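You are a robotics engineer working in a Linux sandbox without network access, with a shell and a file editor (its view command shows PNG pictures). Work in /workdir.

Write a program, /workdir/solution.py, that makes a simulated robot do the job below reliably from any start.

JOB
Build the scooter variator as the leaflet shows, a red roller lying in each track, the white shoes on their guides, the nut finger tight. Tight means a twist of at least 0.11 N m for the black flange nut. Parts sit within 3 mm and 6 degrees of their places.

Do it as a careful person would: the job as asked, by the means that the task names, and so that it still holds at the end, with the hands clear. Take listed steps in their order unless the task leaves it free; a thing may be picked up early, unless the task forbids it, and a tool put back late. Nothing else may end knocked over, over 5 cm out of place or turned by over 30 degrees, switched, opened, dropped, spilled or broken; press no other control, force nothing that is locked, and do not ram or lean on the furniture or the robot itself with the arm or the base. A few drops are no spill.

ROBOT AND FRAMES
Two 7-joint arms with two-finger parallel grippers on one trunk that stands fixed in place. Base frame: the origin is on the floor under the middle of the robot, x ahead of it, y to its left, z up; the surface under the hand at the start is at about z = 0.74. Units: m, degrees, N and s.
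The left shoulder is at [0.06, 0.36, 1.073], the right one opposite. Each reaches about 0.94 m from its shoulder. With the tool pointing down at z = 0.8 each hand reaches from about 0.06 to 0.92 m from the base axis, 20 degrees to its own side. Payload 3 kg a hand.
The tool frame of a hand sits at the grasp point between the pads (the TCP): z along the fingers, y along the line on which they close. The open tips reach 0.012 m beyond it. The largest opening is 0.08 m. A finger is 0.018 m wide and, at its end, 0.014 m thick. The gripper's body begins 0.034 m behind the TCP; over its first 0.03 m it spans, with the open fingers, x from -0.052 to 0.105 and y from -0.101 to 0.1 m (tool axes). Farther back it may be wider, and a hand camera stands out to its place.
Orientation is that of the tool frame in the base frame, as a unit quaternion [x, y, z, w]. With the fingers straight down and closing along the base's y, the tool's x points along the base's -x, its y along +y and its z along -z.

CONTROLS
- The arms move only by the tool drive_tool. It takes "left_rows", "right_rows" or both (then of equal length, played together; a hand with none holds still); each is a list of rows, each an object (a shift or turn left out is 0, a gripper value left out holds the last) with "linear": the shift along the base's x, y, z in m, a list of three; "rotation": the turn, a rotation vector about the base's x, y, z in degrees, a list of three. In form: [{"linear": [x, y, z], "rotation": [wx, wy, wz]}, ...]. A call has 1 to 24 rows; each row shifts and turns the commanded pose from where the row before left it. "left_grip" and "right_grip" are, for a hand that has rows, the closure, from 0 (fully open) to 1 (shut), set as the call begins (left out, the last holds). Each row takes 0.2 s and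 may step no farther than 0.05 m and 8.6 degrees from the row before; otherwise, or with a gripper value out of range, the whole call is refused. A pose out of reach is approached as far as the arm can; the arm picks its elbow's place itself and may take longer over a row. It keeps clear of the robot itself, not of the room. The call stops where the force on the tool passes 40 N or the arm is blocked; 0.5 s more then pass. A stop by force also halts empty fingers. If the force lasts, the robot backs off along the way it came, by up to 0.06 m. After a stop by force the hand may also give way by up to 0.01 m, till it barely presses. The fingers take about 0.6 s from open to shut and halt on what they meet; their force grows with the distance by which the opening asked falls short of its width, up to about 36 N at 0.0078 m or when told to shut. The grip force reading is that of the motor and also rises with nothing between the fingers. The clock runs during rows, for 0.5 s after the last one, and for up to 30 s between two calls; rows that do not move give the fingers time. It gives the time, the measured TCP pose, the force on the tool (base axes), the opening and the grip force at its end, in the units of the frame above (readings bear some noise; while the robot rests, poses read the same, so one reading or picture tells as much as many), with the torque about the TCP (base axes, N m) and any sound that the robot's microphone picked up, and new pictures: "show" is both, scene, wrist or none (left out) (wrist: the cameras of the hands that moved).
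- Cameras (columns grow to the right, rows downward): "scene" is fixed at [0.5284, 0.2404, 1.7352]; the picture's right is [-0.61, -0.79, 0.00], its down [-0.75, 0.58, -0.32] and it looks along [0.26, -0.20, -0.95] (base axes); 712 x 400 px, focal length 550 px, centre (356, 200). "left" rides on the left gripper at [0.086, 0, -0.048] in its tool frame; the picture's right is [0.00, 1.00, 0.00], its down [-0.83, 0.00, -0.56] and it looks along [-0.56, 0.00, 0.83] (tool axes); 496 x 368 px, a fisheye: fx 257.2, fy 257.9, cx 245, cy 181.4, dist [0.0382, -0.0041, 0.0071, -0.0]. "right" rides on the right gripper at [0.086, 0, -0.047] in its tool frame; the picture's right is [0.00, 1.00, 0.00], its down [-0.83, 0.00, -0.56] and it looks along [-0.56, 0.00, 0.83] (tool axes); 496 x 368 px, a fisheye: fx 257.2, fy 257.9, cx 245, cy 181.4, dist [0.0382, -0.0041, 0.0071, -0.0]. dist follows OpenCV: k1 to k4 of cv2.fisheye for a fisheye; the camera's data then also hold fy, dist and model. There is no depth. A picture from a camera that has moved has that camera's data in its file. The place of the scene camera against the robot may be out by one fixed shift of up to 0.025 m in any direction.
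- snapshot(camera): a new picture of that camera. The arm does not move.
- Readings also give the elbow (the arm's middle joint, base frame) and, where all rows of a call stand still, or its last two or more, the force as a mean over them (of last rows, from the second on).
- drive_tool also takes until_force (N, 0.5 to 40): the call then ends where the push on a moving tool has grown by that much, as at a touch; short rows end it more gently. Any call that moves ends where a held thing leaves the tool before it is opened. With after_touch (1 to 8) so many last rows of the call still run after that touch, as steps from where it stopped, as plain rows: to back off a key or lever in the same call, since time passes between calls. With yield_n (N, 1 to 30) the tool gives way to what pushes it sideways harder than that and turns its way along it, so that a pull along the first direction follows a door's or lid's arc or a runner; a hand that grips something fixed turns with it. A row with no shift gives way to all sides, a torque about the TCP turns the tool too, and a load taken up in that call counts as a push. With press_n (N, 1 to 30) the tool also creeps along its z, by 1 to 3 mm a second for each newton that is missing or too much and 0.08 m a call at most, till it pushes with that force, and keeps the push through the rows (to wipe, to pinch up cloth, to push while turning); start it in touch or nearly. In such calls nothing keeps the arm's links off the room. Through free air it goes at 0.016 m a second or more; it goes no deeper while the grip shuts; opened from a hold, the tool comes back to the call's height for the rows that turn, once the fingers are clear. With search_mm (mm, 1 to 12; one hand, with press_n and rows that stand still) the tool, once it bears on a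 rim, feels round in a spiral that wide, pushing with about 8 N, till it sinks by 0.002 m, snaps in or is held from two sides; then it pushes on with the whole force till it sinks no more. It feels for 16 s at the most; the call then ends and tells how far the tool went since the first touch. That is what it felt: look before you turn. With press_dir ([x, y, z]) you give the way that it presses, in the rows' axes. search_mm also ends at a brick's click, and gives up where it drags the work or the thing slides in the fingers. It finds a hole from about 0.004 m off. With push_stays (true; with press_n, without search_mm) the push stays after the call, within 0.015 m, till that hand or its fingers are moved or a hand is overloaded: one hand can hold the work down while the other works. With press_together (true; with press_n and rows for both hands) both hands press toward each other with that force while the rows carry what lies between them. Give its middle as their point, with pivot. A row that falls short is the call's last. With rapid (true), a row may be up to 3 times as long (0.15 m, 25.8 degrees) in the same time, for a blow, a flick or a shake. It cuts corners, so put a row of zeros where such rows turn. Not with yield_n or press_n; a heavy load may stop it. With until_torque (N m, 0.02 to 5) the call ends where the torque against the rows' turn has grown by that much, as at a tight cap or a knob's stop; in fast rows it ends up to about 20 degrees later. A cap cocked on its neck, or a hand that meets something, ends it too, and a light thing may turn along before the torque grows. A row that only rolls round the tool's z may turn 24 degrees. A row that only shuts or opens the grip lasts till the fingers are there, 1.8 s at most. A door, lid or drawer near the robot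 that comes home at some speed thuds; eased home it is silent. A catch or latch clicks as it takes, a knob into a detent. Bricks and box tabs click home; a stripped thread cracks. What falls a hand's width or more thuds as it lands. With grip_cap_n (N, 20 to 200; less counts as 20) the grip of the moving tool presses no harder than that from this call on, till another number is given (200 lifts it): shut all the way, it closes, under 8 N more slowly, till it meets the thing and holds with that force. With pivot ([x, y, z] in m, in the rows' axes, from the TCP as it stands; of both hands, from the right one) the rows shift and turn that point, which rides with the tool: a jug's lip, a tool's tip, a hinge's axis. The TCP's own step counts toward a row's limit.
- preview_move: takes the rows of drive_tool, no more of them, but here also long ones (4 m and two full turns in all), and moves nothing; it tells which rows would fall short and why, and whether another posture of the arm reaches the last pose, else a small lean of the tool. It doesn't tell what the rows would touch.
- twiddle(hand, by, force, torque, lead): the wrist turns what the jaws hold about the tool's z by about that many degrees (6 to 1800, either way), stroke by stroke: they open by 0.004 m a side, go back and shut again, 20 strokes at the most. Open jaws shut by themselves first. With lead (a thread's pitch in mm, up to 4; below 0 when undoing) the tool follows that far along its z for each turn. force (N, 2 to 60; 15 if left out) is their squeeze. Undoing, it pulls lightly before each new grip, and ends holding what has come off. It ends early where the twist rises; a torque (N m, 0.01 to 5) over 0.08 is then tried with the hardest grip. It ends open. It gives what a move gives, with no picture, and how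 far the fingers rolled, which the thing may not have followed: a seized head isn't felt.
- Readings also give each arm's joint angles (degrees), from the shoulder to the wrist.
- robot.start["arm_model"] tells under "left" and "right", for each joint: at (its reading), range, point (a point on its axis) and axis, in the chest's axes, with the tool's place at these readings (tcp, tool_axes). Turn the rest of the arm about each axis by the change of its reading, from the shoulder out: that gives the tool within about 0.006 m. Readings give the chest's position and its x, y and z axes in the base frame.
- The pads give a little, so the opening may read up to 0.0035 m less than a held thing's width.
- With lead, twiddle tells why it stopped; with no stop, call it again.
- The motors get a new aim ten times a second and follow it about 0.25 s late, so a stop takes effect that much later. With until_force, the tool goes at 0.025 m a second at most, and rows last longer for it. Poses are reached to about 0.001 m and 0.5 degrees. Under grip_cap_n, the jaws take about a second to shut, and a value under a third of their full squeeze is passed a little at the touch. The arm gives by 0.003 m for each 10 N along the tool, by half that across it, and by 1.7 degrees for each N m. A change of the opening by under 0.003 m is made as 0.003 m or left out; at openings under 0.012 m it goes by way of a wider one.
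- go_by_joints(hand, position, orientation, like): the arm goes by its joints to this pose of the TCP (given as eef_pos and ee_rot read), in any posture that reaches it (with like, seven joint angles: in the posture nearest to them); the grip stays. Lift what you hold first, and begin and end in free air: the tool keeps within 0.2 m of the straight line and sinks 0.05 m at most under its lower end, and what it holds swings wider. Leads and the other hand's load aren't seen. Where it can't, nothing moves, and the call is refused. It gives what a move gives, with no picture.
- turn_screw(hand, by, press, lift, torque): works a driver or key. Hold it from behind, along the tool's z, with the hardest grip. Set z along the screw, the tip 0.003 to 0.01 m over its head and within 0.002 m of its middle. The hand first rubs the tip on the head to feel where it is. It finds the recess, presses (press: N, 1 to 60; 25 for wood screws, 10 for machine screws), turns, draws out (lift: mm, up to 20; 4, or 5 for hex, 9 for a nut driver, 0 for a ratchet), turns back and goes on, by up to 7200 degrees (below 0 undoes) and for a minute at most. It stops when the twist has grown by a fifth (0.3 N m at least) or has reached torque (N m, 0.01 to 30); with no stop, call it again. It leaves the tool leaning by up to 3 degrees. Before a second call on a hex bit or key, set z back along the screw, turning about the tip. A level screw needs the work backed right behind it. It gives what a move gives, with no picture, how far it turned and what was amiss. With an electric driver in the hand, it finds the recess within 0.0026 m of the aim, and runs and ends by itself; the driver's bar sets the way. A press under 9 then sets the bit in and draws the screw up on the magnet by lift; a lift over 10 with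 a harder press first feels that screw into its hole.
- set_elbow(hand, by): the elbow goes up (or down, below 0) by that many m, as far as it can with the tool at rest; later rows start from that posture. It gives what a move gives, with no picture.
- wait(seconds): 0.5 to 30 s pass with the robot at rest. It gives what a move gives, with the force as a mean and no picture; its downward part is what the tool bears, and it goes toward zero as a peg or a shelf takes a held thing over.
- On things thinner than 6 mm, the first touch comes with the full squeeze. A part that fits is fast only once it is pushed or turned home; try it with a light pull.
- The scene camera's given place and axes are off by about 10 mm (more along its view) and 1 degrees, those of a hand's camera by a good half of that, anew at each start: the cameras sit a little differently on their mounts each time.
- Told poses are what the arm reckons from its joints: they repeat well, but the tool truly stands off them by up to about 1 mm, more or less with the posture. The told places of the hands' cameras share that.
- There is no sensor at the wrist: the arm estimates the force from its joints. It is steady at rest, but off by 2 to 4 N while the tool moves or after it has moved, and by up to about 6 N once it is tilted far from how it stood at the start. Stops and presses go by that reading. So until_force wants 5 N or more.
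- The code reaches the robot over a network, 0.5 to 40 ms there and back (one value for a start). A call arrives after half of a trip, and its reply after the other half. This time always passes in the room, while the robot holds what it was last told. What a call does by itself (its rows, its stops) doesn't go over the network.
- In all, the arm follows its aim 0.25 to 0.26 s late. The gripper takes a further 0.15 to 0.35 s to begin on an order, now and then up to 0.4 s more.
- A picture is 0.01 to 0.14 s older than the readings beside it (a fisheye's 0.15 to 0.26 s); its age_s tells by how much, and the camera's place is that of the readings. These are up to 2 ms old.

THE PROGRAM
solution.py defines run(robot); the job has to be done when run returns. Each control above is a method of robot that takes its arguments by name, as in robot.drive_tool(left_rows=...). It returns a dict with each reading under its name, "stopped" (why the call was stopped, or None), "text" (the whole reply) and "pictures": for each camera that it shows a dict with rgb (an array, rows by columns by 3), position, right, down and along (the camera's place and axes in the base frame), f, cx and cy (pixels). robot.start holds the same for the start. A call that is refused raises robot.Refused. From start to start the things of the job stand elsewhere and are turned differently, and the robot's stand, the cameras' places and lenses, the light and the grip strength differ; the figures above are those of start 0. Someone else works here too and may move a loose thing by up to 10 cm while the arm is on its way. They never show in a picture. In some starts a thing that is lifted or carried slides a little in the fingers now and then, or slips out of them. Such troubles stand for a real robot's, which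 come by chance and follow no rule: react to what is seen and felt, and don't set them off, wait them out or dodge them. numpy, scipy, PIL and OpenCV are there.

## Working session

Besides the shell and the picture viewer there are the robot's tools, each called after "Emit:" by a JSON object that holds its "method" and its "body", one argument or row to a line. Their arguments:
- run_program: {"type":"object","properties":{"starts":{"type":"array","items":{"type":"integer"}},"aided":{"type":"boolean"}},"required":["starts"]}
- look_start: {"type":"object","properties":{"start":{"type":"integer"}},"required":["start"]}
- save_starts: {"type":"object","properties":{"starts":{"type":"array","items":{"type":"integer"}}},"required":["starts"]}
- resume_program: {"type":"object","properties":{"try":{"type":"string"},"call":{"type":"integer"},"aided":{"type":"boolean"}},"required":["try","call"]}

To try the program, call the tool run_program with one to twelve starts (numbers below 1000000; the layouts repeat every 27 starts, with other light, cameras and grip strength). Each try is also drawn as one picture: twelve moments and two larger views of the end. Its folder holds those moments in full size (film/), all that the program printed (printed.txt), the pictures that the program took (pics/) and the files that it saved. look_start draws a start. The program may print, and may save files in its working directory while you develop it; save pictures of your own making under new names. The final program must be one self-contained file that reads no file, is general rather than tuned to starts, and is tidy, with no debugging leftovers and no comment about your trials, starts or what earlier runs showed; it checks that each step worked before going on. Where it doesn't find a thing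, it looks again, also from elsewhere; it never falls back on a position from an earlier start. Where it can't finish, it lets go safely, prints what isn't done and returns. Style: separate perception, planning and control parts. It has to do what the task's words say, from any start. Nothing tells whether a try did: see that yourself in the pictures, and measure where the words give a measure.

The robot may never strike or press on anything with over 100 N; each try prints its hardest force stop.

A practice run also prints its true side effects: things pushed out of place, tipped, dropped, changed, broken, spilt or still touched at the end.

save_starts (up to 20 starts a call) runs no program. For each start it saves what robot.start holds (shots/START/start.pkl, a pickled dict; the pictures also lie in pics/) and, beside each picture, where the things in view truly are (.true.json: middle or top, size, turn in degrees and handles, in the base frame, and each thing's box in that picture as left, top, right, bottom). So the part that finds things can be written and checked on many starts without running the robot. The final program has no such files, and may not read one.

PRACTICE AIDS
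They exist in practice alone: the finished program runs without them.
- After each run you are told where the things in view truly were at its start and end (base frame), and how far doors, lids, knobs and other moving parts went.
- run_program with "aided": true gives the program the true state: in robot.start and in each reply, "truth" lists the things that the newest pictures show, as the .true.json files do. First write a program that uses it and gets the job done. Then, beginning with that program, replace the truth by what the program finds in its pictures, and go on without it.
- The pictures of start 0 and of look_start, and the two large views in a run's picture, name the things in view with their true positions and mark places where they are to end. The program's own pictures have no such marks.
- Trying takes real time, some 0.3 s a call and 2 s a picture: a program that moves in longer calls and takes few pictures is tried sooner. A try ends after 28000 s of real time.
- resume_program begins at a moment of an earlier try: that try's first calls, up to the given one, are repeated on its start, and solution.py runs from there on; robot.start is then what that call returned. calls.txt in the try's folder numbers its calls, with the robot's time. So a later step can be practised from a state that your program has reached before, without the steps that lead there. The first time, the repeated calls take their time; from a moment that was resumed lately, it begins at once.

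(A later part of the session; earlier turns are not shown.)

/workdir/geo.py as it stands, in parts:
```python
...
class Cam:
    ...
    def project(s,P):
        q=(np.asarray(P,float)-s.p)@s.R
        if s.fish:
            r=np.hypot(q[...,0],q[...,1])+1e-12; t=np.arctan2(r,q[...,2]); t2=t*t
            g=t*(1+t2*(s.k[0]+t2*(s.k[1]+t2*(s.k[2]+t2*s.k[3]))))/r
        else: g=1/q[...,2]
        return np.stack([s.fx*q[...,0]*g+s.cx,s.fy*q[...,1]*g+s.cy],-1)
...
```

View /workdir/tmp/a.png

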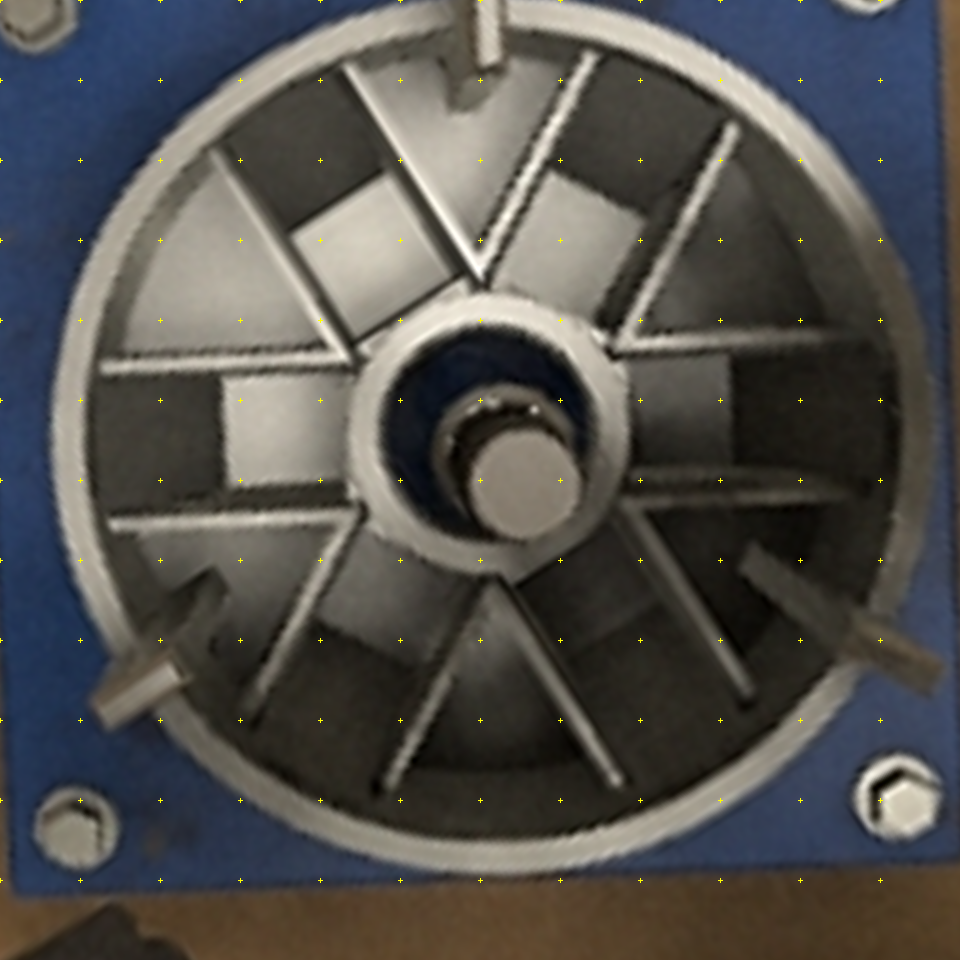

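```bash
cd /workdir; cat > edge.py <<'EOF'
from geo import *
MM=1e-3
def rz(a):
    c,s=np.cos(np.radians(a)),np.sin(np.radians(a)); return np.array([[c,-s,0],[s,c,0],[0,0,1.]])
class Shape:
    def __init__(s): s.P=[];s.T=[];s.N=[];s.tag=[];s.boxes=[];s.tubes=[];s.sil=[]
    def line(s,a,b,n=6,tag='',yaw=0,trim=0.12):
        a,b=np.array(a,float)@rz(yaw).T,np.array(b,float)@rz(yaw).T
        t=np.linspace(trim,1-trim,n)[:,None]
        s.P.append(a+(b-a)*t); s.T.append(np.tile((b-a)/np.linalg.norm(b-a),(n,1))); s.tag+= [tag]*n
    def loop(s,pts,z,n=6,tag='',yaw=0):
        for a,b in zip(pts,pts[1:]+pts[:1]): s.line((*a,z),(*b,z),n,tag,yaw)
    def arc(s,r,z,n=40,tag='',a0=0,a1=360,c=(0,0)):
        a=np.radians(a0+(a1-a0)*(np.arange(n)+.5)/n)
        s.P.append(np.c_[c[0]+r*np.cos(a),c[1]+r*np.sin(a),np.full(n,z)]); s.T.append(np.c_[-np.sin(a),np.cos(a),0*a]); s.tag+=[tag]*n
    def box(s,lo,hi,yaw=0): s.boxes.append((np.array(lo,float),np.array(hi,float),rz(yaw)))
    def tube(s,ri,ro,z0,z1,n=0,tag=''):
        s.tubes.append((ri,ro,z0,z1))
        if n: s.sil.append((ro,z0,z1,n,tag))
    def edges(s,eye):
        P,T,tag=list(s.P),list(s.T),list(s.tag)
        for r,z0,z1,n,tg in s.sil:
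            d=max(np.hypot(eye[0],eye[1]),r*1.001)
            for sg in(-1,1):
                a=np.arctan2(eye[1],eye[0])+sg*np.arccos(r/d); z=z0+(z1-z0)*np.linspace(.15,.85,n)
                P.append(np.c_[np.full(n,r*np.cos(a)),np.full(n,r*np.sin(a)),z]); T.append(np.tile([0,0,1.],(n,1))); tag+=[tg]*n
        return np.vstack(P),np.vstack(T),np.array(tag)
    def hidden(s,P,eye,skin=0.25):
        D=eye-P; D/=np.linalg.norm(D,axis=1,keepdims=True); D=np.where(abs(D)<1e-9,1e-9,D); h=np.zeros(len(P),bool)
        for lo,hi,R in s.boxes:
            p,d=P@R,D@R; d=np.where(abs(d)<1e-9,1e-9,d); a,b=(lo-p)/d,(hi-p)/d
            h|=np.maximum(a,b).min(1)-np.maximum(np.minimum(a,b).max(1),0)>skin
        for ri,ro,z0,z1 in s.tubes:
            a,b=(z0-P[:,2])/D[:,2],(z1-P[:,2])/D[:,2]; t0,t1=np.maximum(np.minimum(a,b),0),np.maximum(a,b)
            A=D[:,0]**2+D[:,1]**2; B=(P[:,0]*D[:,0]+P[:,1]*D[:,1])/A; C=P[:,0]**2+P[:,1]**2
            def ins(r):
                w=np.sqrt(np.maximum(B*B-(C-r*r)/A,0)); return np.maximum(np.minimum(-B+w,t1)-np.maximum(-B-w,t0),0)
            h|=ins(ro-0.02)-ins(ri)>skin
        return h
def fingers(w):
    s=Shape(); h=w*500
    for sg in(-1,1):
        for (y0,y1,z0,z1,x) in((-2,16,-12,14,11),(4,30,-30,-8,13),(12,34,-45,-22,15)):
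            s.box((-x,min(sg*(h+y0),sg*(h+y1)),z0),(x,max(sg*(h+y0),sg*(h+y1)),z1))
    return s
def measure(img,uv,n,reach,floor=2.0):
    k=np.arange(-reach-1.5,reach+1.51,0.5); t=np.c_[-n[:,1],n[:,0]]
    prof=0
    for o in(-1,0,1):
        g=(uv[:,None]+o*t[:,None]+k[None,:,None]*n[:,None]).astype(np.float32)
        prof=prof+cv2.remap(img,g[...,0],g[...,1],cv2.INTER_CUBIC,borderMode=cv2.BORDER_REPLICATE)/3
    d=prof[:,2:]-prof[:,:-2]; g=np.sqrt((d*d).mean(-1)); k=k[1:-1]
    peak=(g[:,1:-1]>=g[:,:-2])&(g[:,1:-1]>g[:,2:])
    sc=np.where(peak,np.sqrt(g[:,1:-1])*np.exp(-.5*(k[1:-1]/(0.6*reach))**2),0); j=sc.argmax(1)+1; i=np.arange(len(uv))
    a,b,c=g[i,j-1],g[i,j],g[i,j+1]
    off=k[j]+0.25*(a-c)/np.minimum(a-2*b+c,-1e-6)
    w=np.where(sc.max(1)>0,np.clip((b-floor)/6,0,1),0)
    return np.where(w>0,off,0),w
def load(f):
    d=pickle.load(open(f,'rb')); d['img']=cv2.GaussianBlur(d['pic']['rgb'].astype(np.float32),(0,0),0.6); d['name']=f; return d
def fit(views,build,x0,sig,sched,verbose=True):
    """build(x)-> shape, list of (cal,R,t) per view"""
    x=np.array(x0,float); sig=np.array(sig,float); free=np.flatnonzero(sig>0)
    def proj(x):
        sh,poses=build(x); out=[]
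        for v,(cal,R,t) in zip(views,poses):
            c=Cam(v['pic'],cal); eye=(c.p-t)@R/MM; P,T,tag=sh.edges(eye); out.append((c,sh,eye,P,T,tag,R,t,c.project(P*MM@R.T+t)))
        return out
    for reach,tags in sched:
        M=[]
        for v,(c,sh,eye,P,T,tag,R,t,uv) in zip(views,proj(x)):
            W=P*MM@R.T+t
            d=c.project((P+T)*MM@R.T+t)-uv; L=np.linalg.norm(d,axis=1); n=np.c_[-d[:,1],d[:,0]]/L[:,None]
            ok=~sh.hidden(P,eye)&(uv[:,0]>6)&(uv[:,0]<489)&(uv[:,1]>6)&(uv[:,1]<350)
            if not v.get('nof'): ok&=~fingers(v.get('w',.08)).hidden((W-v['p'])@v['R']/MM,(c.p-v['p'])@v['R']/MM)
            if tags: ok&=np.isin(tag,tags)
            if not ok.any(): M.append((ok,n[ok],uv[ok],np.zeros(0),tag[ok])); continue
            off,w=measure(v['img'],uv[ok],n[ok],reach); M.append((ok,n[ok],uv[ok]+off[:,None]*n[ok],w,tag[ok]))
        res=lambda x:np.concatenate([((o[-1][m[0]]-m[2])*m[1]).sum(1) for o,m in zip(proj(x),M)])
        r0=res(x); J=np.stack([(res(x+np.eye(len(x))[k]*sig[k]*1e-3)-r0)*1e3 for k in free],1); w0=np.concatenate([m[3] for m in M])
        u0=(x-x0)[free]/sig[free]; du=np.zeros(len(free))
        for it in range(12):
            r=r0+J@du; sc=max(0.5,reach*0.5*0.8**it); w=w0/(1+(r/sc)**2)**2
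            H=J.T@(J*w[:,None])+np.eye(len(free)); du=np.linalg.solve(H,-J.T@(w*r0)-u0)
        x[free]+=du*sig[free]
    r=r0+J@du; tags=np.concatenate([m[4] for m in M])
    if verbose:
        print('fit',len(r),'median|r|',np.median(abs(r[w0>0])).round(3),{str(t):(int((tags==t).sum()),round(float(np.median(abs(r[(tags==t)&(w0>0)]))),2)) for t in np.unique(tags) if ((tags==t)&(w0>0)).any()})
    sd=np.zeros(len(x)); sd[free]=np.sqrt(np.diag(np.linalg.inv(H)))*sig[free]
    return x,sd,[(o[-1][m[0]],m[2],m[3]) for o,m in zip(proj(x),M)]
def draw(v,m,k=3,size=None,pad=8):
    uv,me,w=m; lo=np.maximum(uv.min(0)-pad,0).astype(int); hi=(uv.max(0)+pad).astype(int)
    im=v['pic']['rgb'][lo[1]:hi[1],lo[0]:hi[0],::-1]
    if size: k=size/max(im.shape[:2])
    im=cv2.resize(im,None,fx=k,fy=k,interpolation=cv2.INTER_CUBIC)
    im=(255*(im/255.)**0.75).astype(np.uint8)
    for a,b,ww in zip(uv,me,w):
        p=np.round((a-lo+.5)*k-.5).astype(int); cv2.circle(im,tuple(map(int,p)),1,(0,255,0) if ww>0 and np.linalg.norm(a-b)<.7 else (0,0,255),-1)
    im=im[::-1,::-1]
    if size: o=np.zeros((size,size,3),np.uint8); o[:im.shape[0],:im.shape[1]]=im[:size,:size]; im=o
    return im
def sheet(ims,cols,f='tmp/a.png'):
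    ims=list(ims)
    while len(ims)%cols: ims.append(ims[0]*0)
    cv2.imwrite(f,np.vstack([np.hstack(ims[i:i+cols]) for i in range(0,len(ims),cols)]))
EOF
cat > fitfix.py <<'EOF'
from edge import *
import glob
D=dict(base=68,bz=11,ro=52,ri=48,rz=47,hro=16.5,hri=13,hz=47,wi=8.3,wo=10.3,wz=42,sr=6,sz=80,g0=36,g1=46,gw=2,gz=65,nr=7.5,nz=62,fz=30,fr=31,lz=22,lr=52)
def fixture(d):
    s=Shape(); b=d['base']
    s.loop([(b,b),(-b,b),(-b,-b),(b,-b)],d['bz'],16,'base'); s.box((-b,-b,0),(b,b,d['bz']))
    s.loop([(b,b),(-b,b),(-b,-b),(b,-b)],0,16,'foot')
    s.arc(d['ro'],d['rz'],70,'rim'); s.arc(d['ri'],d['rz'],70,'rimi'); s.tube(d['ri'],d['ro'],20,d['rz']); s.tube(0,d['ri'],15,25)
    s.arc(d['hro'],d['hz'],30,'hub');s.arc(d['hri'],d['hz'],30,'hubi'); s.tube(d['hri'],d['hro'],20,d['hz'])
    s.arc(d['sr'],d['sz'],16,'top'); s.tube(0,d['sr'],d['nz'],d['sz'],5,'thread'); s.tube(0,d['nr'],d['hz']-2,d['nz'],4,'shaft')
    for k in range(6):
        a=30+60*k
        for sg in(-1,1):
            for y in('wi','wo'): s.line((20,sg*d[y],d['wz']),(44,sg*d[y],d['wz']),5,y,a)
            s.box((15,min(sg*d['wi'],sg*d['wo']),20),(46,max(sg*d['wi'],sg*d['wo']),d['wz']),a)
        s.line((d['fr'],-7,d['fz']),(d['fr'],7,d['fz']),4,'floor',a)
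    for a in(0,120,240):
        g0,g1,w,z=d['g0'],d['g1'],d['gw'],d['gz']
        s.box((g0,-w,20),(g1,w,z),a)
        for y in(-w,w):
            s.line((g0,y,z),(g1,y,z),3,'gtop',a,.25)
            for x in(g0,g1): s.line((x,y,d['rz']+1),(x,y,z),4,'gside',a)
        for x in(g0,g1): s.line((x,-w,z),(x,w,z),1,'gend',a,.5)
    return s
if __name__=='__main__':
    views=[load(f'runs/004_start0/L{i}.pkl') for i in range(15)]+[load(f'runs/005_start0/R{i}.pkl') for i in range(8)]
    names=list(D)
    def build(x):
        sh=fixture(dict(zip(names,x[20:])))
        return sh,[((x[:6],rz(x[15]),x[12:15]) if '/L' in v['name'] else (x[6:12],rz(x[19]),x[16:19])) for v in views]
    x0=np.r_[np.zeros(12),.78,.06,.74,0,.78,.06,.74,0,list(D.values())]
    cs=[.005]*3+[.01]*3
    sig=np.r_[cs,cs,.005,.005,.001,1,.005,.005,.001,1,np.full(len(D),2.)]
    x,sd,M=fit(views,build,x0,sig,[(14,['base']),(10,['base','foot']),(6,['base','foot','rim','rimi']),(4,['base','foot','rim','rimi']),(5,None),(4,None),(3,None),(2,None),(1.5,None)])
    np.set_printoptions(precision=2,suppress=True)
    for o in(0,6): print(x[o:o+3]*1e3,np.degrees(x[o+3:o+6]),sd[o:o+3]*1e3)
    print(x[12:15]*1e3,x[15],x[16:19]*1e3,x[19]); print({n:round(float(a),2) for n,a in zip(names,x[20:])})
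    np.save('tmp/fix.npy',x)
    sheet([draw(views[i],M[i],size=640) for i in(0,8,13,16,17,20)],3)
EOF
time python3 fitfix.py
```

```text
fit 10208 median|r| 0.26 {'base': (1034, 0.28), 'floor': (354, 0.2), 'foot': (224, 0.28), 'gend': (135, 0.74), 'gside': (767, 0.85), 'gtop': (406, 0.52), 'hub': (581, 0.29), 'hubi': (541, 0.29), 'rim': (1495, 0.23), 'rimi': (1442, 0.24), 'shaft': (184, 0.32), 'thread': (230, 0.35), 'top': (368, 0.57), 'wi': (1230, 0.21), 'wo': (1217, 0.19)}
[-2.1  -2.81 -1.34] [-0.19  0.1   0.1 ] [0.08 0.12 0.11]
[ 0.53 -3.39 -2.85] [-0.3   0.28 -1.03] [0.17 0.23 0.21]
[784.31  59.28 741.68] -0.20241899373990097 [786.13  60.05 740.61] 0.4739582334707864
{'base': 69.81, 'bz': 9.53, 'ro': 51.44, 'ri': 47.53, 'rz': 48.42, 'hro': 16.91, 'hri': 12.88, 'hz': 44.55, 'wi': 8.8, 'wo': 10.62, 'wz': 41.17, 'sr': 5.84, 'sz': 81.6, 'g0': 36.04, 'g1': 46.84, 'gw': 2.08, 'gz': 65.19, 'nr': 7.58, 'nz': 62.0, 'fz': 28.74, 'fr': 33.07, 'lz': 22.0, 'lr': 52.0}
real	0m5.792s
user	0m6.164s
sys	0m0.242s
```

View /workdir/tmp/a.png

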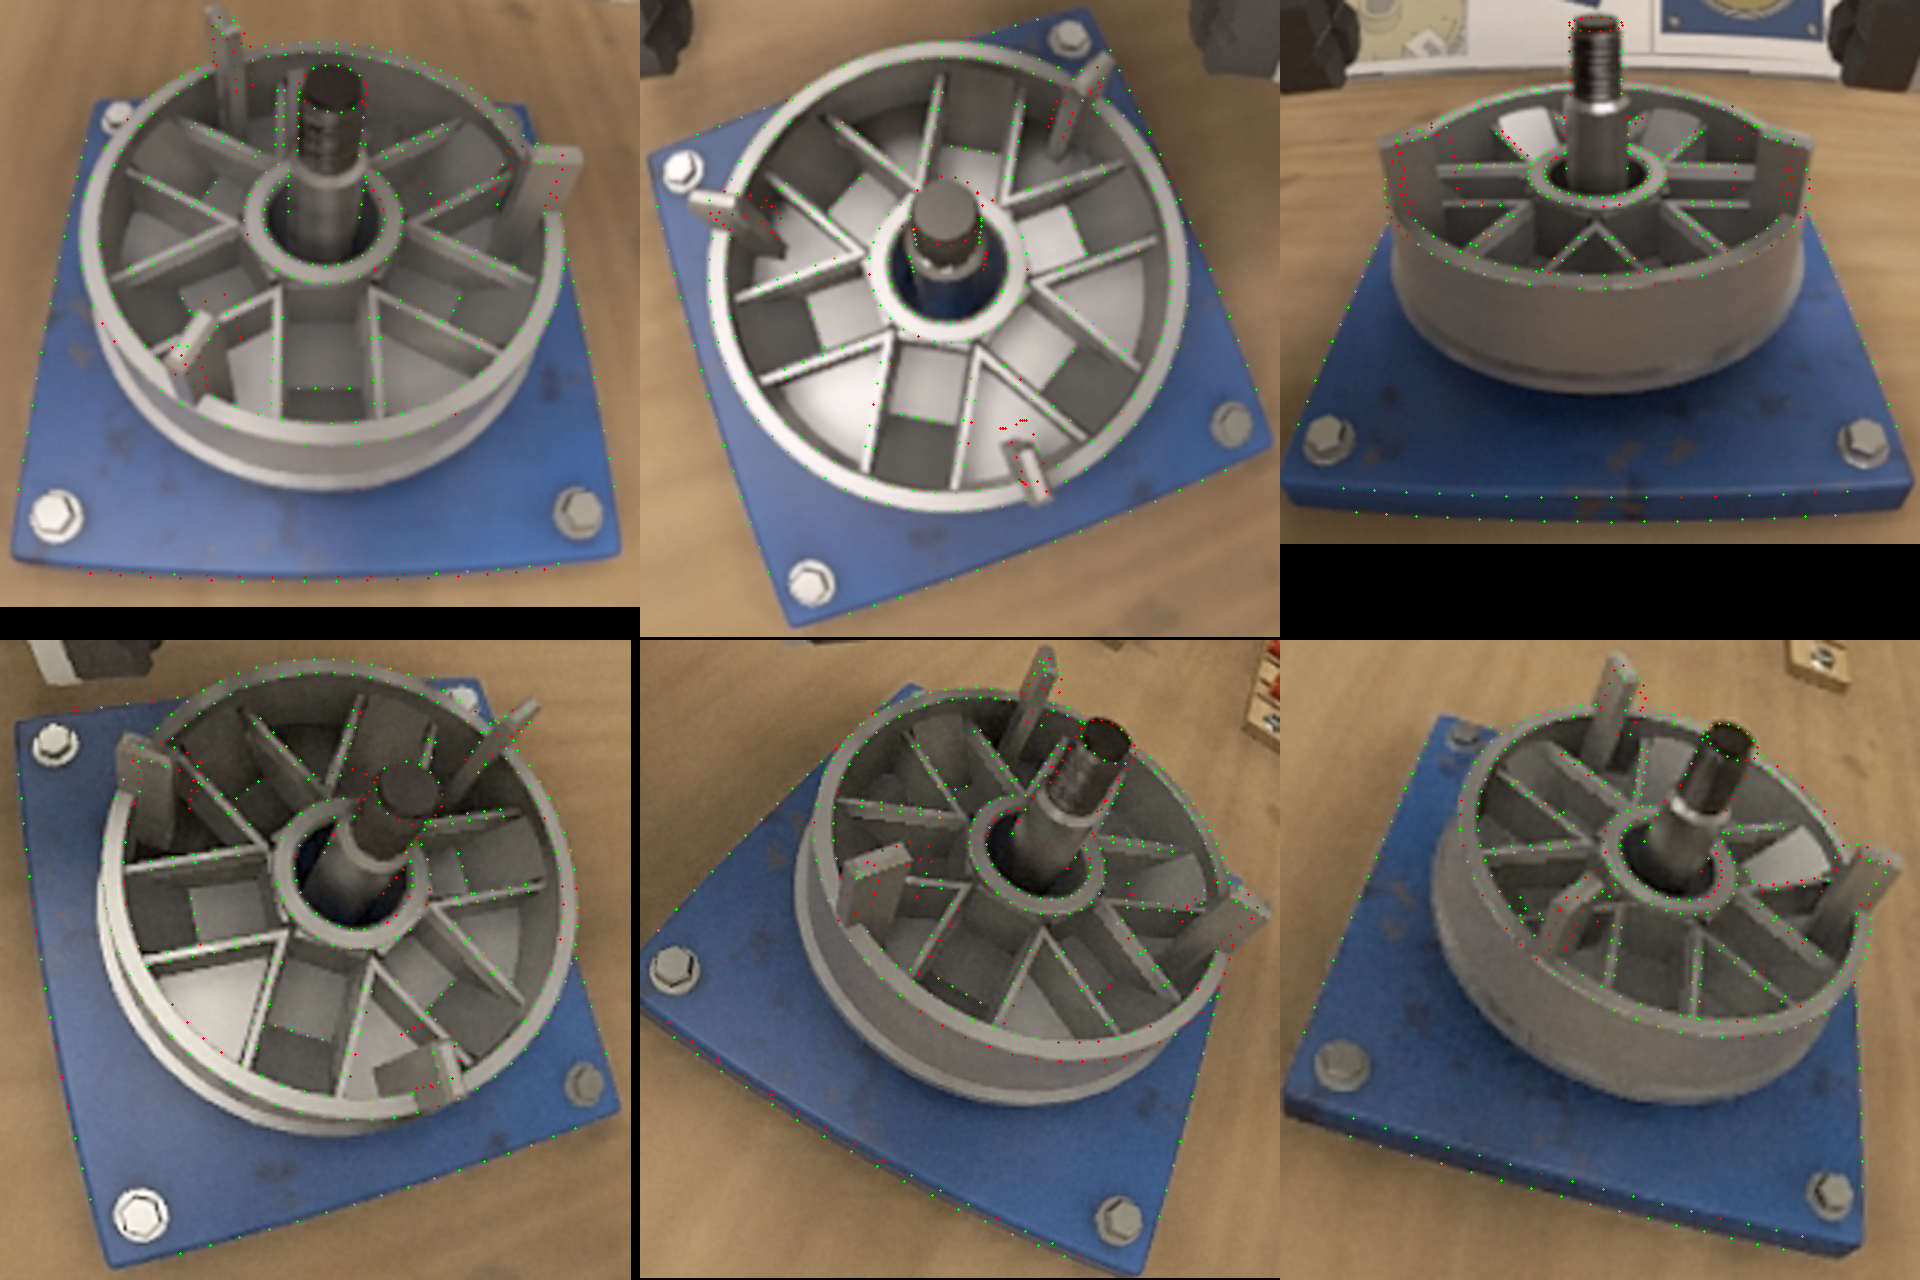

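```bash
cd /workdir; cat > t2.py <<'EOF'
from fitfix import *
views=[load(f'runs/004_start0/L{i}.pkl') for i in range(15)]+[load(f'runs/005_start0/R{i}.pkl') for i in range(8)]
x=np.load('tmp/fix.npy'); names=list(D); d=dict(zip(names,x[20:])); d.update(g0=41,g1=51.5,gw=1.7,gz=66,sz=83)
np.set_printoptions(precision=2,suppress=True)
cals=[x[:6] if '/L' in v['name'] else x[6:12] for v in views]; poses=[(rz(x[15]),x[12:15]) if '/L' in v['name'] else (rz(x[19]),x[16:19]) for v in views]
for it in range(4):
    sh=fixture(d)
    for i,v in enumerate(views):
        cals[i],_,_=fit([v],lambda c:(sh,[(c,*poses[i])]),cals[i],[.002]*3+[.005]*3,[(2,None),(1.5,None)],False)
    y,sd,M=fit(views,lambda y:(fixture(dict(zip(names,y))),[(c,*p) for c,p in zip(cals,poses)]),list(d.values()),np.full(len(d),2.),[(3,None),(2,None),(1.5,None)],it==3)
    d=dict(zip(names,y))
print({n:round(float(a),2) for n,a in d.items()})
for v,c in zip(views,cals): print(v['name'][-7:],c[:3]*1e3,np.degrees(c[3:]))
sheet([draw(views[i],M[i],size=640) for i in(0,13,17)],3)
EOF
time python3 t2.py
```

```text
fit 10161 median|r| 0.16 {'base': (1030, 0.11), 'floor': (358, 0.11), 'foot': (240, 0.15), 'gend': (134, 0.36), 'gside': (763, 0.18), 'gtop': (403, 0.31), 'hub': (580, 0.26), 'hubi': (541, 0.21), 'rim': (1442, 0.15), 'rimi': (1387, 0.13), 'shaft': (184, 0.25), 'thread': (230, 0.17), 'top': (368, 0.73), 'wi': (1255, 0.16), 'wo': (1246, 0.14)}
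{'base': 69.83, 'bz': 9.52, 'ro': 51.44, 'ri': 47.53, 'rz': 48.42, 'hro': 16.91, 'hri': 12.9, 'hz': 44.57, 'wi': 8.8, 'wo': 10.61, 'wz': 41.19, 'sr': 5.85, 'sz': 83.59, 'g0': 39.97, 'g1': 51.05, 'gw': 2.04, 'gz': 65.24, 'nr': 7.54, 'nz': 62.0, 'fz': 28.71, 'fr': 33.07, 'lz': 22.0, 'lr': 52.0}
/L0.pkl [-1.83 -2.32 -1.58] [ 0.01 -0.03  0.04]
/L1.pkl [-1.94 -2.79 -1.38] [-0.19  0.02  0.03]
/L2.pkl [-2.   -2.84 -1.61] [-0.16  0.02  0.05]
/L3.pkl [-1.73 -3.28 -1.47] [-0.27 -0.    0.06]
/L4.pkl [-2.21 -2.87 -1.45] [-0.2   0.12  0.09]
/L5.pkl [-2.13 -2.71 -1.17] [-0.17  0.13  0.14]
/L6.pkl [-1.98 -2.7  -1.25] [-0.15  0.06  0.09]
/L7.pkl [-1.53 -2.57 -1.41] [-0.1  -0.03  0.06]
/L8.pkl [-2.22 -2.47 -1.41] [-0.06  0.05  0.08]
/L9.pkl [-1.93 -2.49 -1.07] [-0.08  0.06  0.12]
L10.pkl [-2.45 -3.93 -1.04] [-0.46  0.26  0.19]
L11.pkl [-2.09 -2.73 -1.32] [-0.15  0.08  0.06]
L12.pkl [-1.84 -2.5  -1.78] [-0.13  0.02  0.05]
L13.pkl [-1.8  -2.88 -1.47] [-0.19 -0.01  0.08]
L14.pkl [-1.7  -2.87 -1.56] [-0.25 -0.01  0.1 ]
/R0.pkl [ 1.32 -3.92 -2.55] [-0.52  0.05 -1.05]
/R1.pkl [ 0.38 -4.42 -2.75] [-0.66  0.22 -0.96]
/R2.pkl [-0.28 -4.56 -2.9 ] [-0.65  0.48 -0.78]
/R3.pkl [ 1.71 -3.62 -2.72] [-0.39 -0.03 -0.96]
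/R4.pkl [ 1.04 -3.54 -2.66] [-0.36  0.08 -1.08]
/R5.pkl [-0.52 -4.39 -3.41] [-0.55  0.52 -0.81]
/R6.pkl [-0.2  -2.75 -2.91] [-0.14  0.61 -0.75]
/R7.pkl [ 0.13 -3.   -3.39] [-0.12  0.37 -0.99]
real	0m5.476s
user	0m6.750s
sys	0m0.116s
```

View /workdir/tmp/a.png

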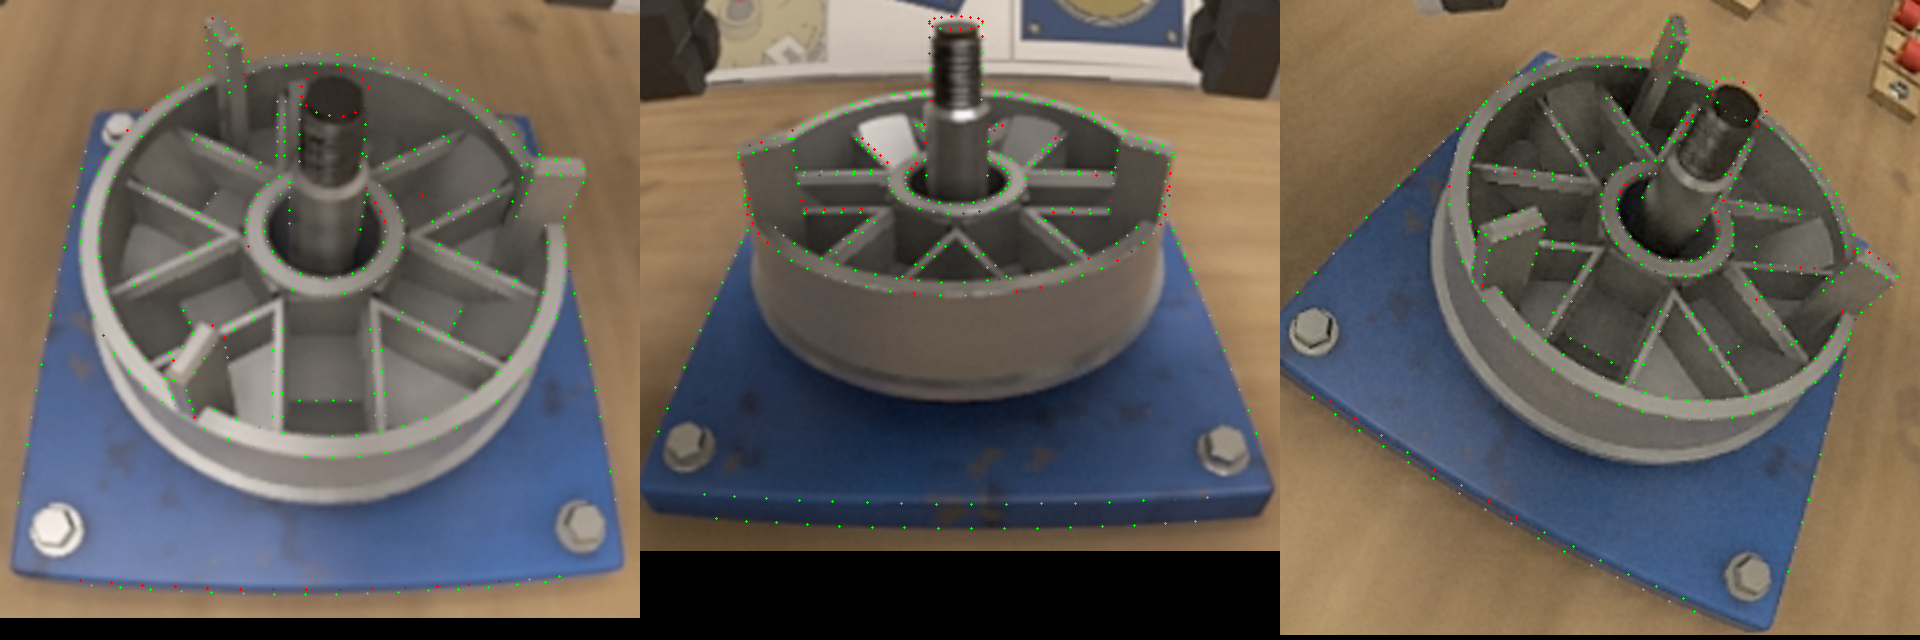

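```bash
cd /workdir; cat > t3.py <<'EOF'
from edge import *
x=np.load('tmp/fix.npy')
ims=[]
for f,cal in (('runs/005_start0/shoe1.pkl',x[6:12]),('runs/004_start0/L15.pkl',x[:6]),('runs/004_start0/L16.pkl',x[:6])):
    v=load(f); c=Cam(v['pic'],cal)
    u0,v0=c.project(v['p']+v['R']@[0,v['w']/2+0.012,0]).round().astype(int)
    lo=(u0-50,v0-50); k=6
    im=cv2.resize(v['pic']['rgb'][lo[1]:lo[1]+110,lo[0]:lo[0]+100,::-1],None,fx=k,fy=k,interpolation=cv2.INTER_CUBIC); im=(255*(im/255.)**0.55).astype(np.uint8)
    for P,col in (([0,0,0],(0,0,255)),([9,0,12],(0,255,0)),([9,14,12],(0,255,0)),([-9,0,12],(255,0,0)),([9,0,-8],(0,255,255))):
        uv=c.project(v['p']+v['R']@(np.array(P)*MM+[0,v['w']/2,0])); cv2.circle(im,tuple(map(int,(uv-lo+.5)*k)),3,col,-1)
    print(f,lo,v['w']); ims.append(im)
sheet(ims,3)
EOF
python3 t3.py
```

```text
runs/005_start0/shoe1.pkl (np.int64(319), np.int64(251)) 0.0799
runs/004_start0/L15.pkl (np.int64(284), np.int64(253)) 0.04
runs/004_start0/L16.pkl (np.int64(254), np.int64(255)) 0.016
```

View /workdir/tmp/a.png

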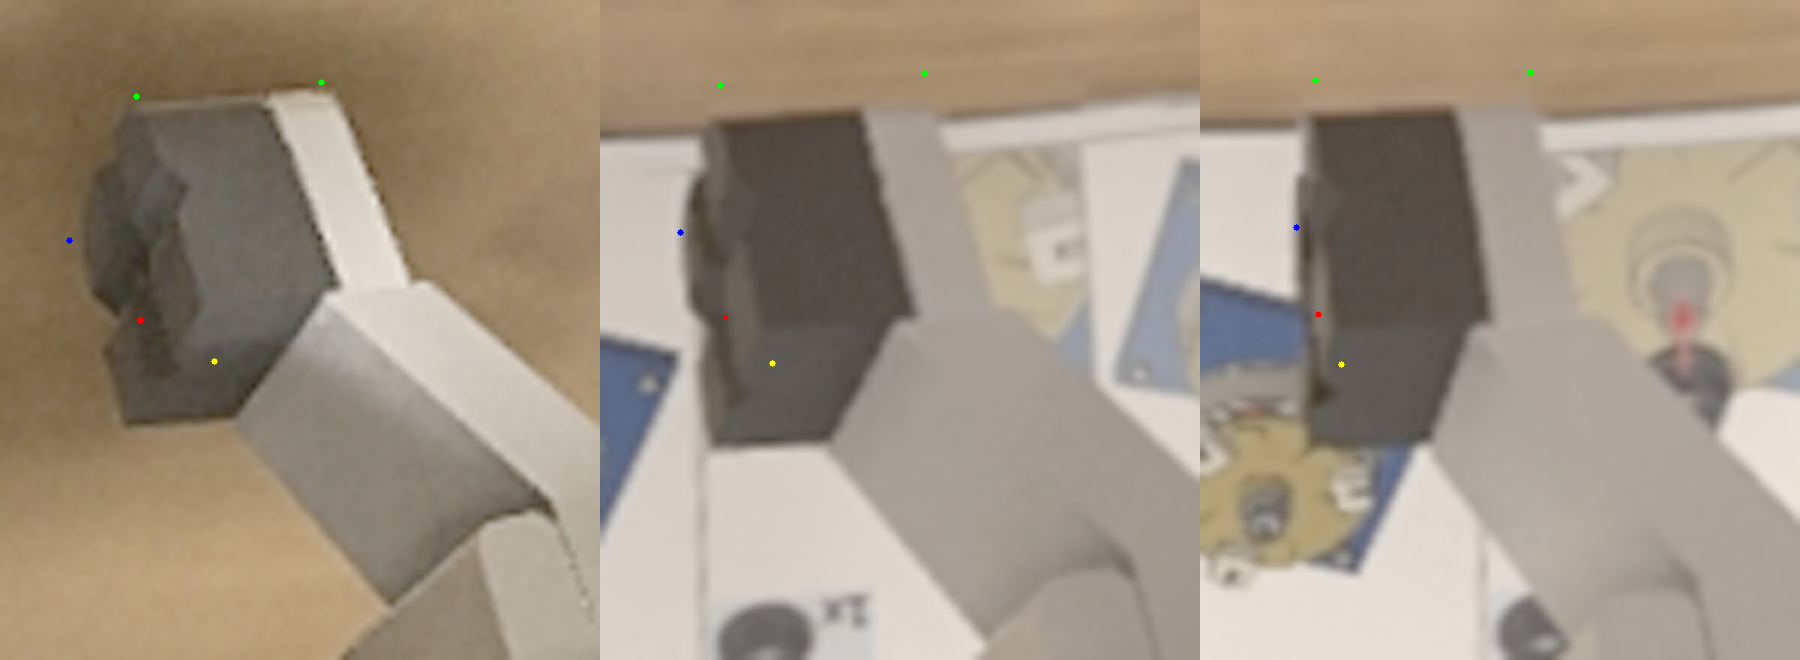

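```bash
cd /workdir; cat > crop.py <<'EOF'
from edge import *
def crop(f,P,half,size=400,cal=None,g=0.6):
    v=load(f); c=Cam(v['pic'],cal); u0,v0=c.project(np.array(P))
    k=size/(2*half); M=np.array([[-k,0,size/2+k*u0],[0,-k,size/2+k*v0]])
    im=cv2.warpAffine(np.ascontiguousarray(v['pic']['rgb'][:,:,::-1]),M,(size,size),flags=cv2.INTER_CUBIC)
    return (255*(im/255.)**g).astype(np.uint8)
EOF
python3 -c "
from crop import *
x=np.load('tmp/fix.npy'); cal=x[6:12]; R='runs/005_start0/'
ims=[crop(R+f'shoe{i}.pkl',[.741,-.312,.749],36,cal=cal) for i in (0,1,4,5)]+[crop(R+f'nut{i}.pkl',[.91,-.28,.746],36,cal=cal) for i in (1,2)]+[crop(R+'plate3.pkl',[.869,-.165,.745],90,cal=cal),crop(R+'sleeve0.pkl',[.665,0,.765],55,cal=cal)]
sheet(ims,4)
"
```

```text
(no output)
```

View /workdir/tmp/a.png

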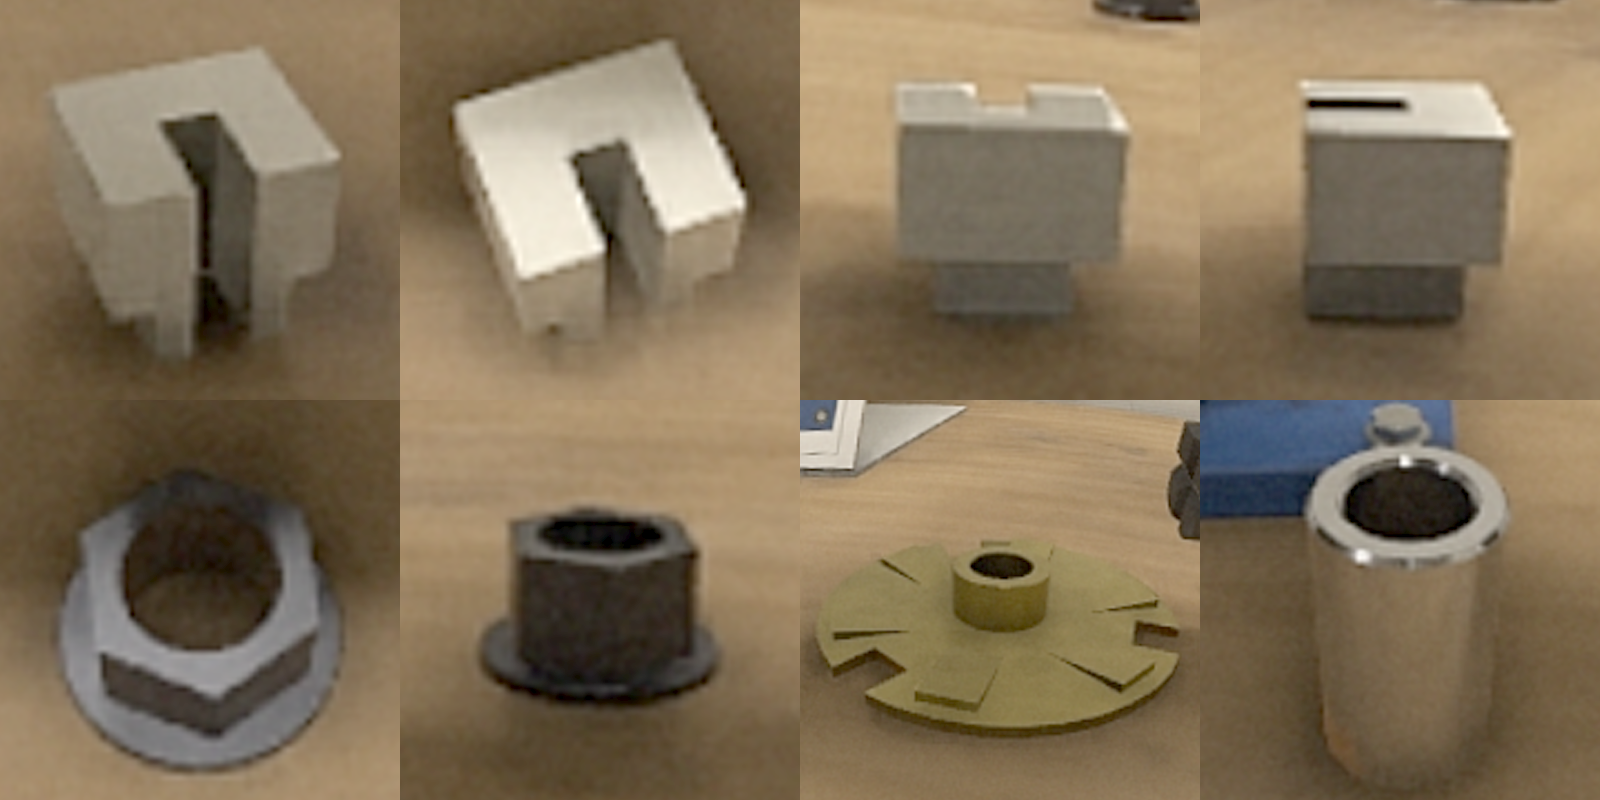

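```bash
cd /workdir; cat > fitparts.py <<'EOF'
from edge import *
np.set_printoptions(precision=2,suppress=True)
X=np.load('tmp/fix.npy')
def shoe(d):
    s=Shape(); xb,xf,h,sw,sx,z1,z0,fb,fw=[d[k] for k in 'xb xf h sw sx z1 z0 fb fw'.split()]
    top=[(xf,h),(xb,h),(xb,-h),(xf,-h),(xf,-sw),(sx,-sw),(sx,sw),(xf,sw)]
    s.loop(top,z1,4,'top')
    for sg in(-1,1):
        s.box((xb,min(sg*sw,sg*h),z0),(xf,max(sg*sw,sg*h),z1)); s.box((fb,min(sg*sw,sg*fw),0),(xf,max(sg*sw,sg*fw),z0))
        for x in(xb,xf): s.line((x,sg*h,z0),(x,sg*h,z1),4,'side')
        s.line((xf,sg*sw,0),(xf,sg*sw,z1),5,'slot'); s.line((xb,sg*h,z0),(xf,sg*h,z0),4,'low')
        for x in(fb,xf): s.line((x,sg*fw,0),(x,sg*fw,z0),3,'foot',trim=.25)
        s.line((fb,sg*fw,0),(xf,sg*fw,0),4,'sole')
    s.line((xb,-h,z0),(xb,h,z0),4,'low'); s.line((fb,-fw,0),(fb,fw,0),4,'sole')
    s.box((xb,-h,z0),(sx,h,z1)); s.box((fb,-fw,0),(sx,fw,z0))
    return s
def nut(d):
    s=Shape(); r=d['af']/np.sqrt(3); pts=[(r*np.cos(a),r*np.sin(a)) for a in np.radians(np.arange(6)*60)]
    s.loop(pts,d['z1'],4,'top'); s.loop(pts,d['z0'],4,'low'); s.arc(d['ri'],d['z1'],20,'hole'); s.arc(d['rf'],d['z0'],30,'fl'); s.arc(d['rf'],0,30,'sole')
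    for p in pts: s.line((*p,d['z0']),(*p,d['z1']),4,'side')
    for a in(0,60,120): s.box((-r/2,-d['af']/2,0),(r/2,d['af']/2,d['z1']),a)
    s.tube(0,d['rf'],0,d['z0']); return s
def plate(d):
    s=Shape(); R,t,nw,nx=d['R'],d['t'],d['nw'],d['nx']; a=np.degrees(np.arcsin(nw/R)); xe=np.sqrt(R*R-nw*nw)
    for y in(0,120,240):
        for z,tg in((t,'top'),(0,'sole')):
            s.arc(R,z,24,tg,y+a+1,y+120-a-1)
            s.line((nx,-nw,z),(nx,nw,z),5,tg+'n',y)
            for sg in(-1,1): s.line((nx,sg*nw,z),(xe,sg*nw,z),5,tg+'n',y)
        for sg in(-1,1): s.box((0,min(sg*nw,sg*30),0),(35,max(sg*nw,sg*30),t),y);s.box((30,min(sg*nw,sg*14),0),(44,max(sg*nw,sg*14),t),y)
        for k in range(7): s.box((0,-6.3,0),(R-.45,6.3,t),y+18+14*k)
    s.tube(0,nx,0,t); s.tube(d['ri'],d['rb'],t,d['z1'],4,'bs'); s.arc(d['rb'],d['z1'],24,'boss'); s.arc(d['ri'],d['z1'],20,'hole'); s.arc(d['rb'],t,24,'bossf')
    return s
def sleeve(d):
    s=Shape(); s.tube(d['ri'],d['ro'],0,d['z1'],8,'side'); s.arc(d['ro'],d['z1']-.5,30,'top'); s.arc(d['ri'],d['z1'],24,'hole'); s.arc(d['ro'],0.5,30,'sole'); return s
def run(fn,D,files,pos,yaw,cal,fixed=()):
    views=[load(f) for f in files]; names=list(D); n=len(views)
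    x0=np.r_[list(D.values()),pos,yaw,np.zeros(3*n)]; k=len(D)
    def build(x): return fn(dict(zip(names,x))),[(cal,rz(x[k+3]),x[k:k+3]+x[k+4+3*i:k+7+3*i]) for i in range(n)]
    sig=np.r_[[0 if a in fixed else 1. for a in names],.002,.002,.002,3,np.full(3*n,.0007)]
    s0=sig.copy(); s0[:k]=0
    x,sd,M=fit(views,build,x0,s0,[(5,None),(4,None),(3,None)],False)
    x,sd,M=fit(views,build,x,sig,[(3,None),(2,None),(2,None),(1.5,None),(1.5,None)])
    print({a:round(float(b),2) for a,b in zip(names,x)},x[k:k+3]*1e3,x[k+3]); return [draw(v,m,size=300) for v,m in zip(views,M)]
if __name__=='__main__':
    R='runs/005_start0/'; cal=X[6:12]
    ims=run(shoe,dict(xb=-8,xf=8,h=9,sw=2.5,sx=-.5,z1=18,z0=6.5,fb=-5,fw=6),[R+f'shoe{i}.pkl' for i in range(6)],[.742,-.312,.74],25,cal,('xf','h'))
    ims+=run(nut,dict(af=17,z1=13,z0=2,ri=6.5,rf=12),[R+f'nut{i}.pkl' for i in range(3)],[.911,-.28,.74],-77,cal,('rf',))
    ims+=run(sleeve,dict(ri=8,ro=12,z1=42),[R+f'sleeve{i}.pkl' for i in range(3)],[.666,-.001,.74],0,cal,('ro',))
    ims+=run(plate,dict(R=46,t=3,nw=7,nx=35,ri=7.5,rb=11,z1=15),[R+f'plate{i}.pkl' for i in range(4)],[.87,-.165,.74],27,cal,('R',))
    sheet(ims,6)
EOF
python3 fitparts.py
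```

```text
fit 386 median|r| 0.156 {'foot': (35, 0.28), 'low': (32, 0.2), 'side': (68, 0.17), 'slot': (35, 0.15), 'sole': (24, 0.4), 'top': (192, 0.11)}
{'xb': -7.97, 'xf': 8.0, 'h': 9.0, 'sw': 2.4, 'sx': -0.64, 'z1': 17.73, 'z0': 6.67, 'fb': -5.46, 'fw': 5.65} [ 741.31 -312.48  739.54] 25.644089031354213
fit 317 median|r| 0.385 {'fl': (60, 0.53), 'hole': (60, 0.17), 'low': (36, 0.67), 'side': (48, 0.96), 'sole': (41, 0.12), 'top': (72, 0.58)}
{'af': 17.9, 'z1': 13.04, 'z0': 1.44, 'ri': 6.22, 'rf': 12.0} [ 911.16 -279.8   739.7 ] -74.48740936930022
fit 206 median|r| 0.295 {'hole': (72, 0.43), 'side': (48, 0.15), 'sole': (42, 0.26), 'top': (44, 0.45)}
{'ri': 7.97, 'ro': 12.0, 'z1': 41.79} [665.62  -0.68 738.74] -0.00039685467650003273
fit 859 median|r| 0.184 {'boss': (96, 0.27), 'bossf': (45, 0.13), 'bs': (32, 0.62), 'hole': (80, 0.14), 'sole': (92, 0.28), 'solen': (52, 0.38), 'top': (288, 0.15), 'topn': (174, 0.12)}
{'R': 46.0, 't': 2.92, 'nw': 6.28, 'nx': 34.13, 'ri': 7.75, 'rb': 11.86, 'z1': 14.85} [ 869.78 -165.03  739.11] 27.98892756589794
```

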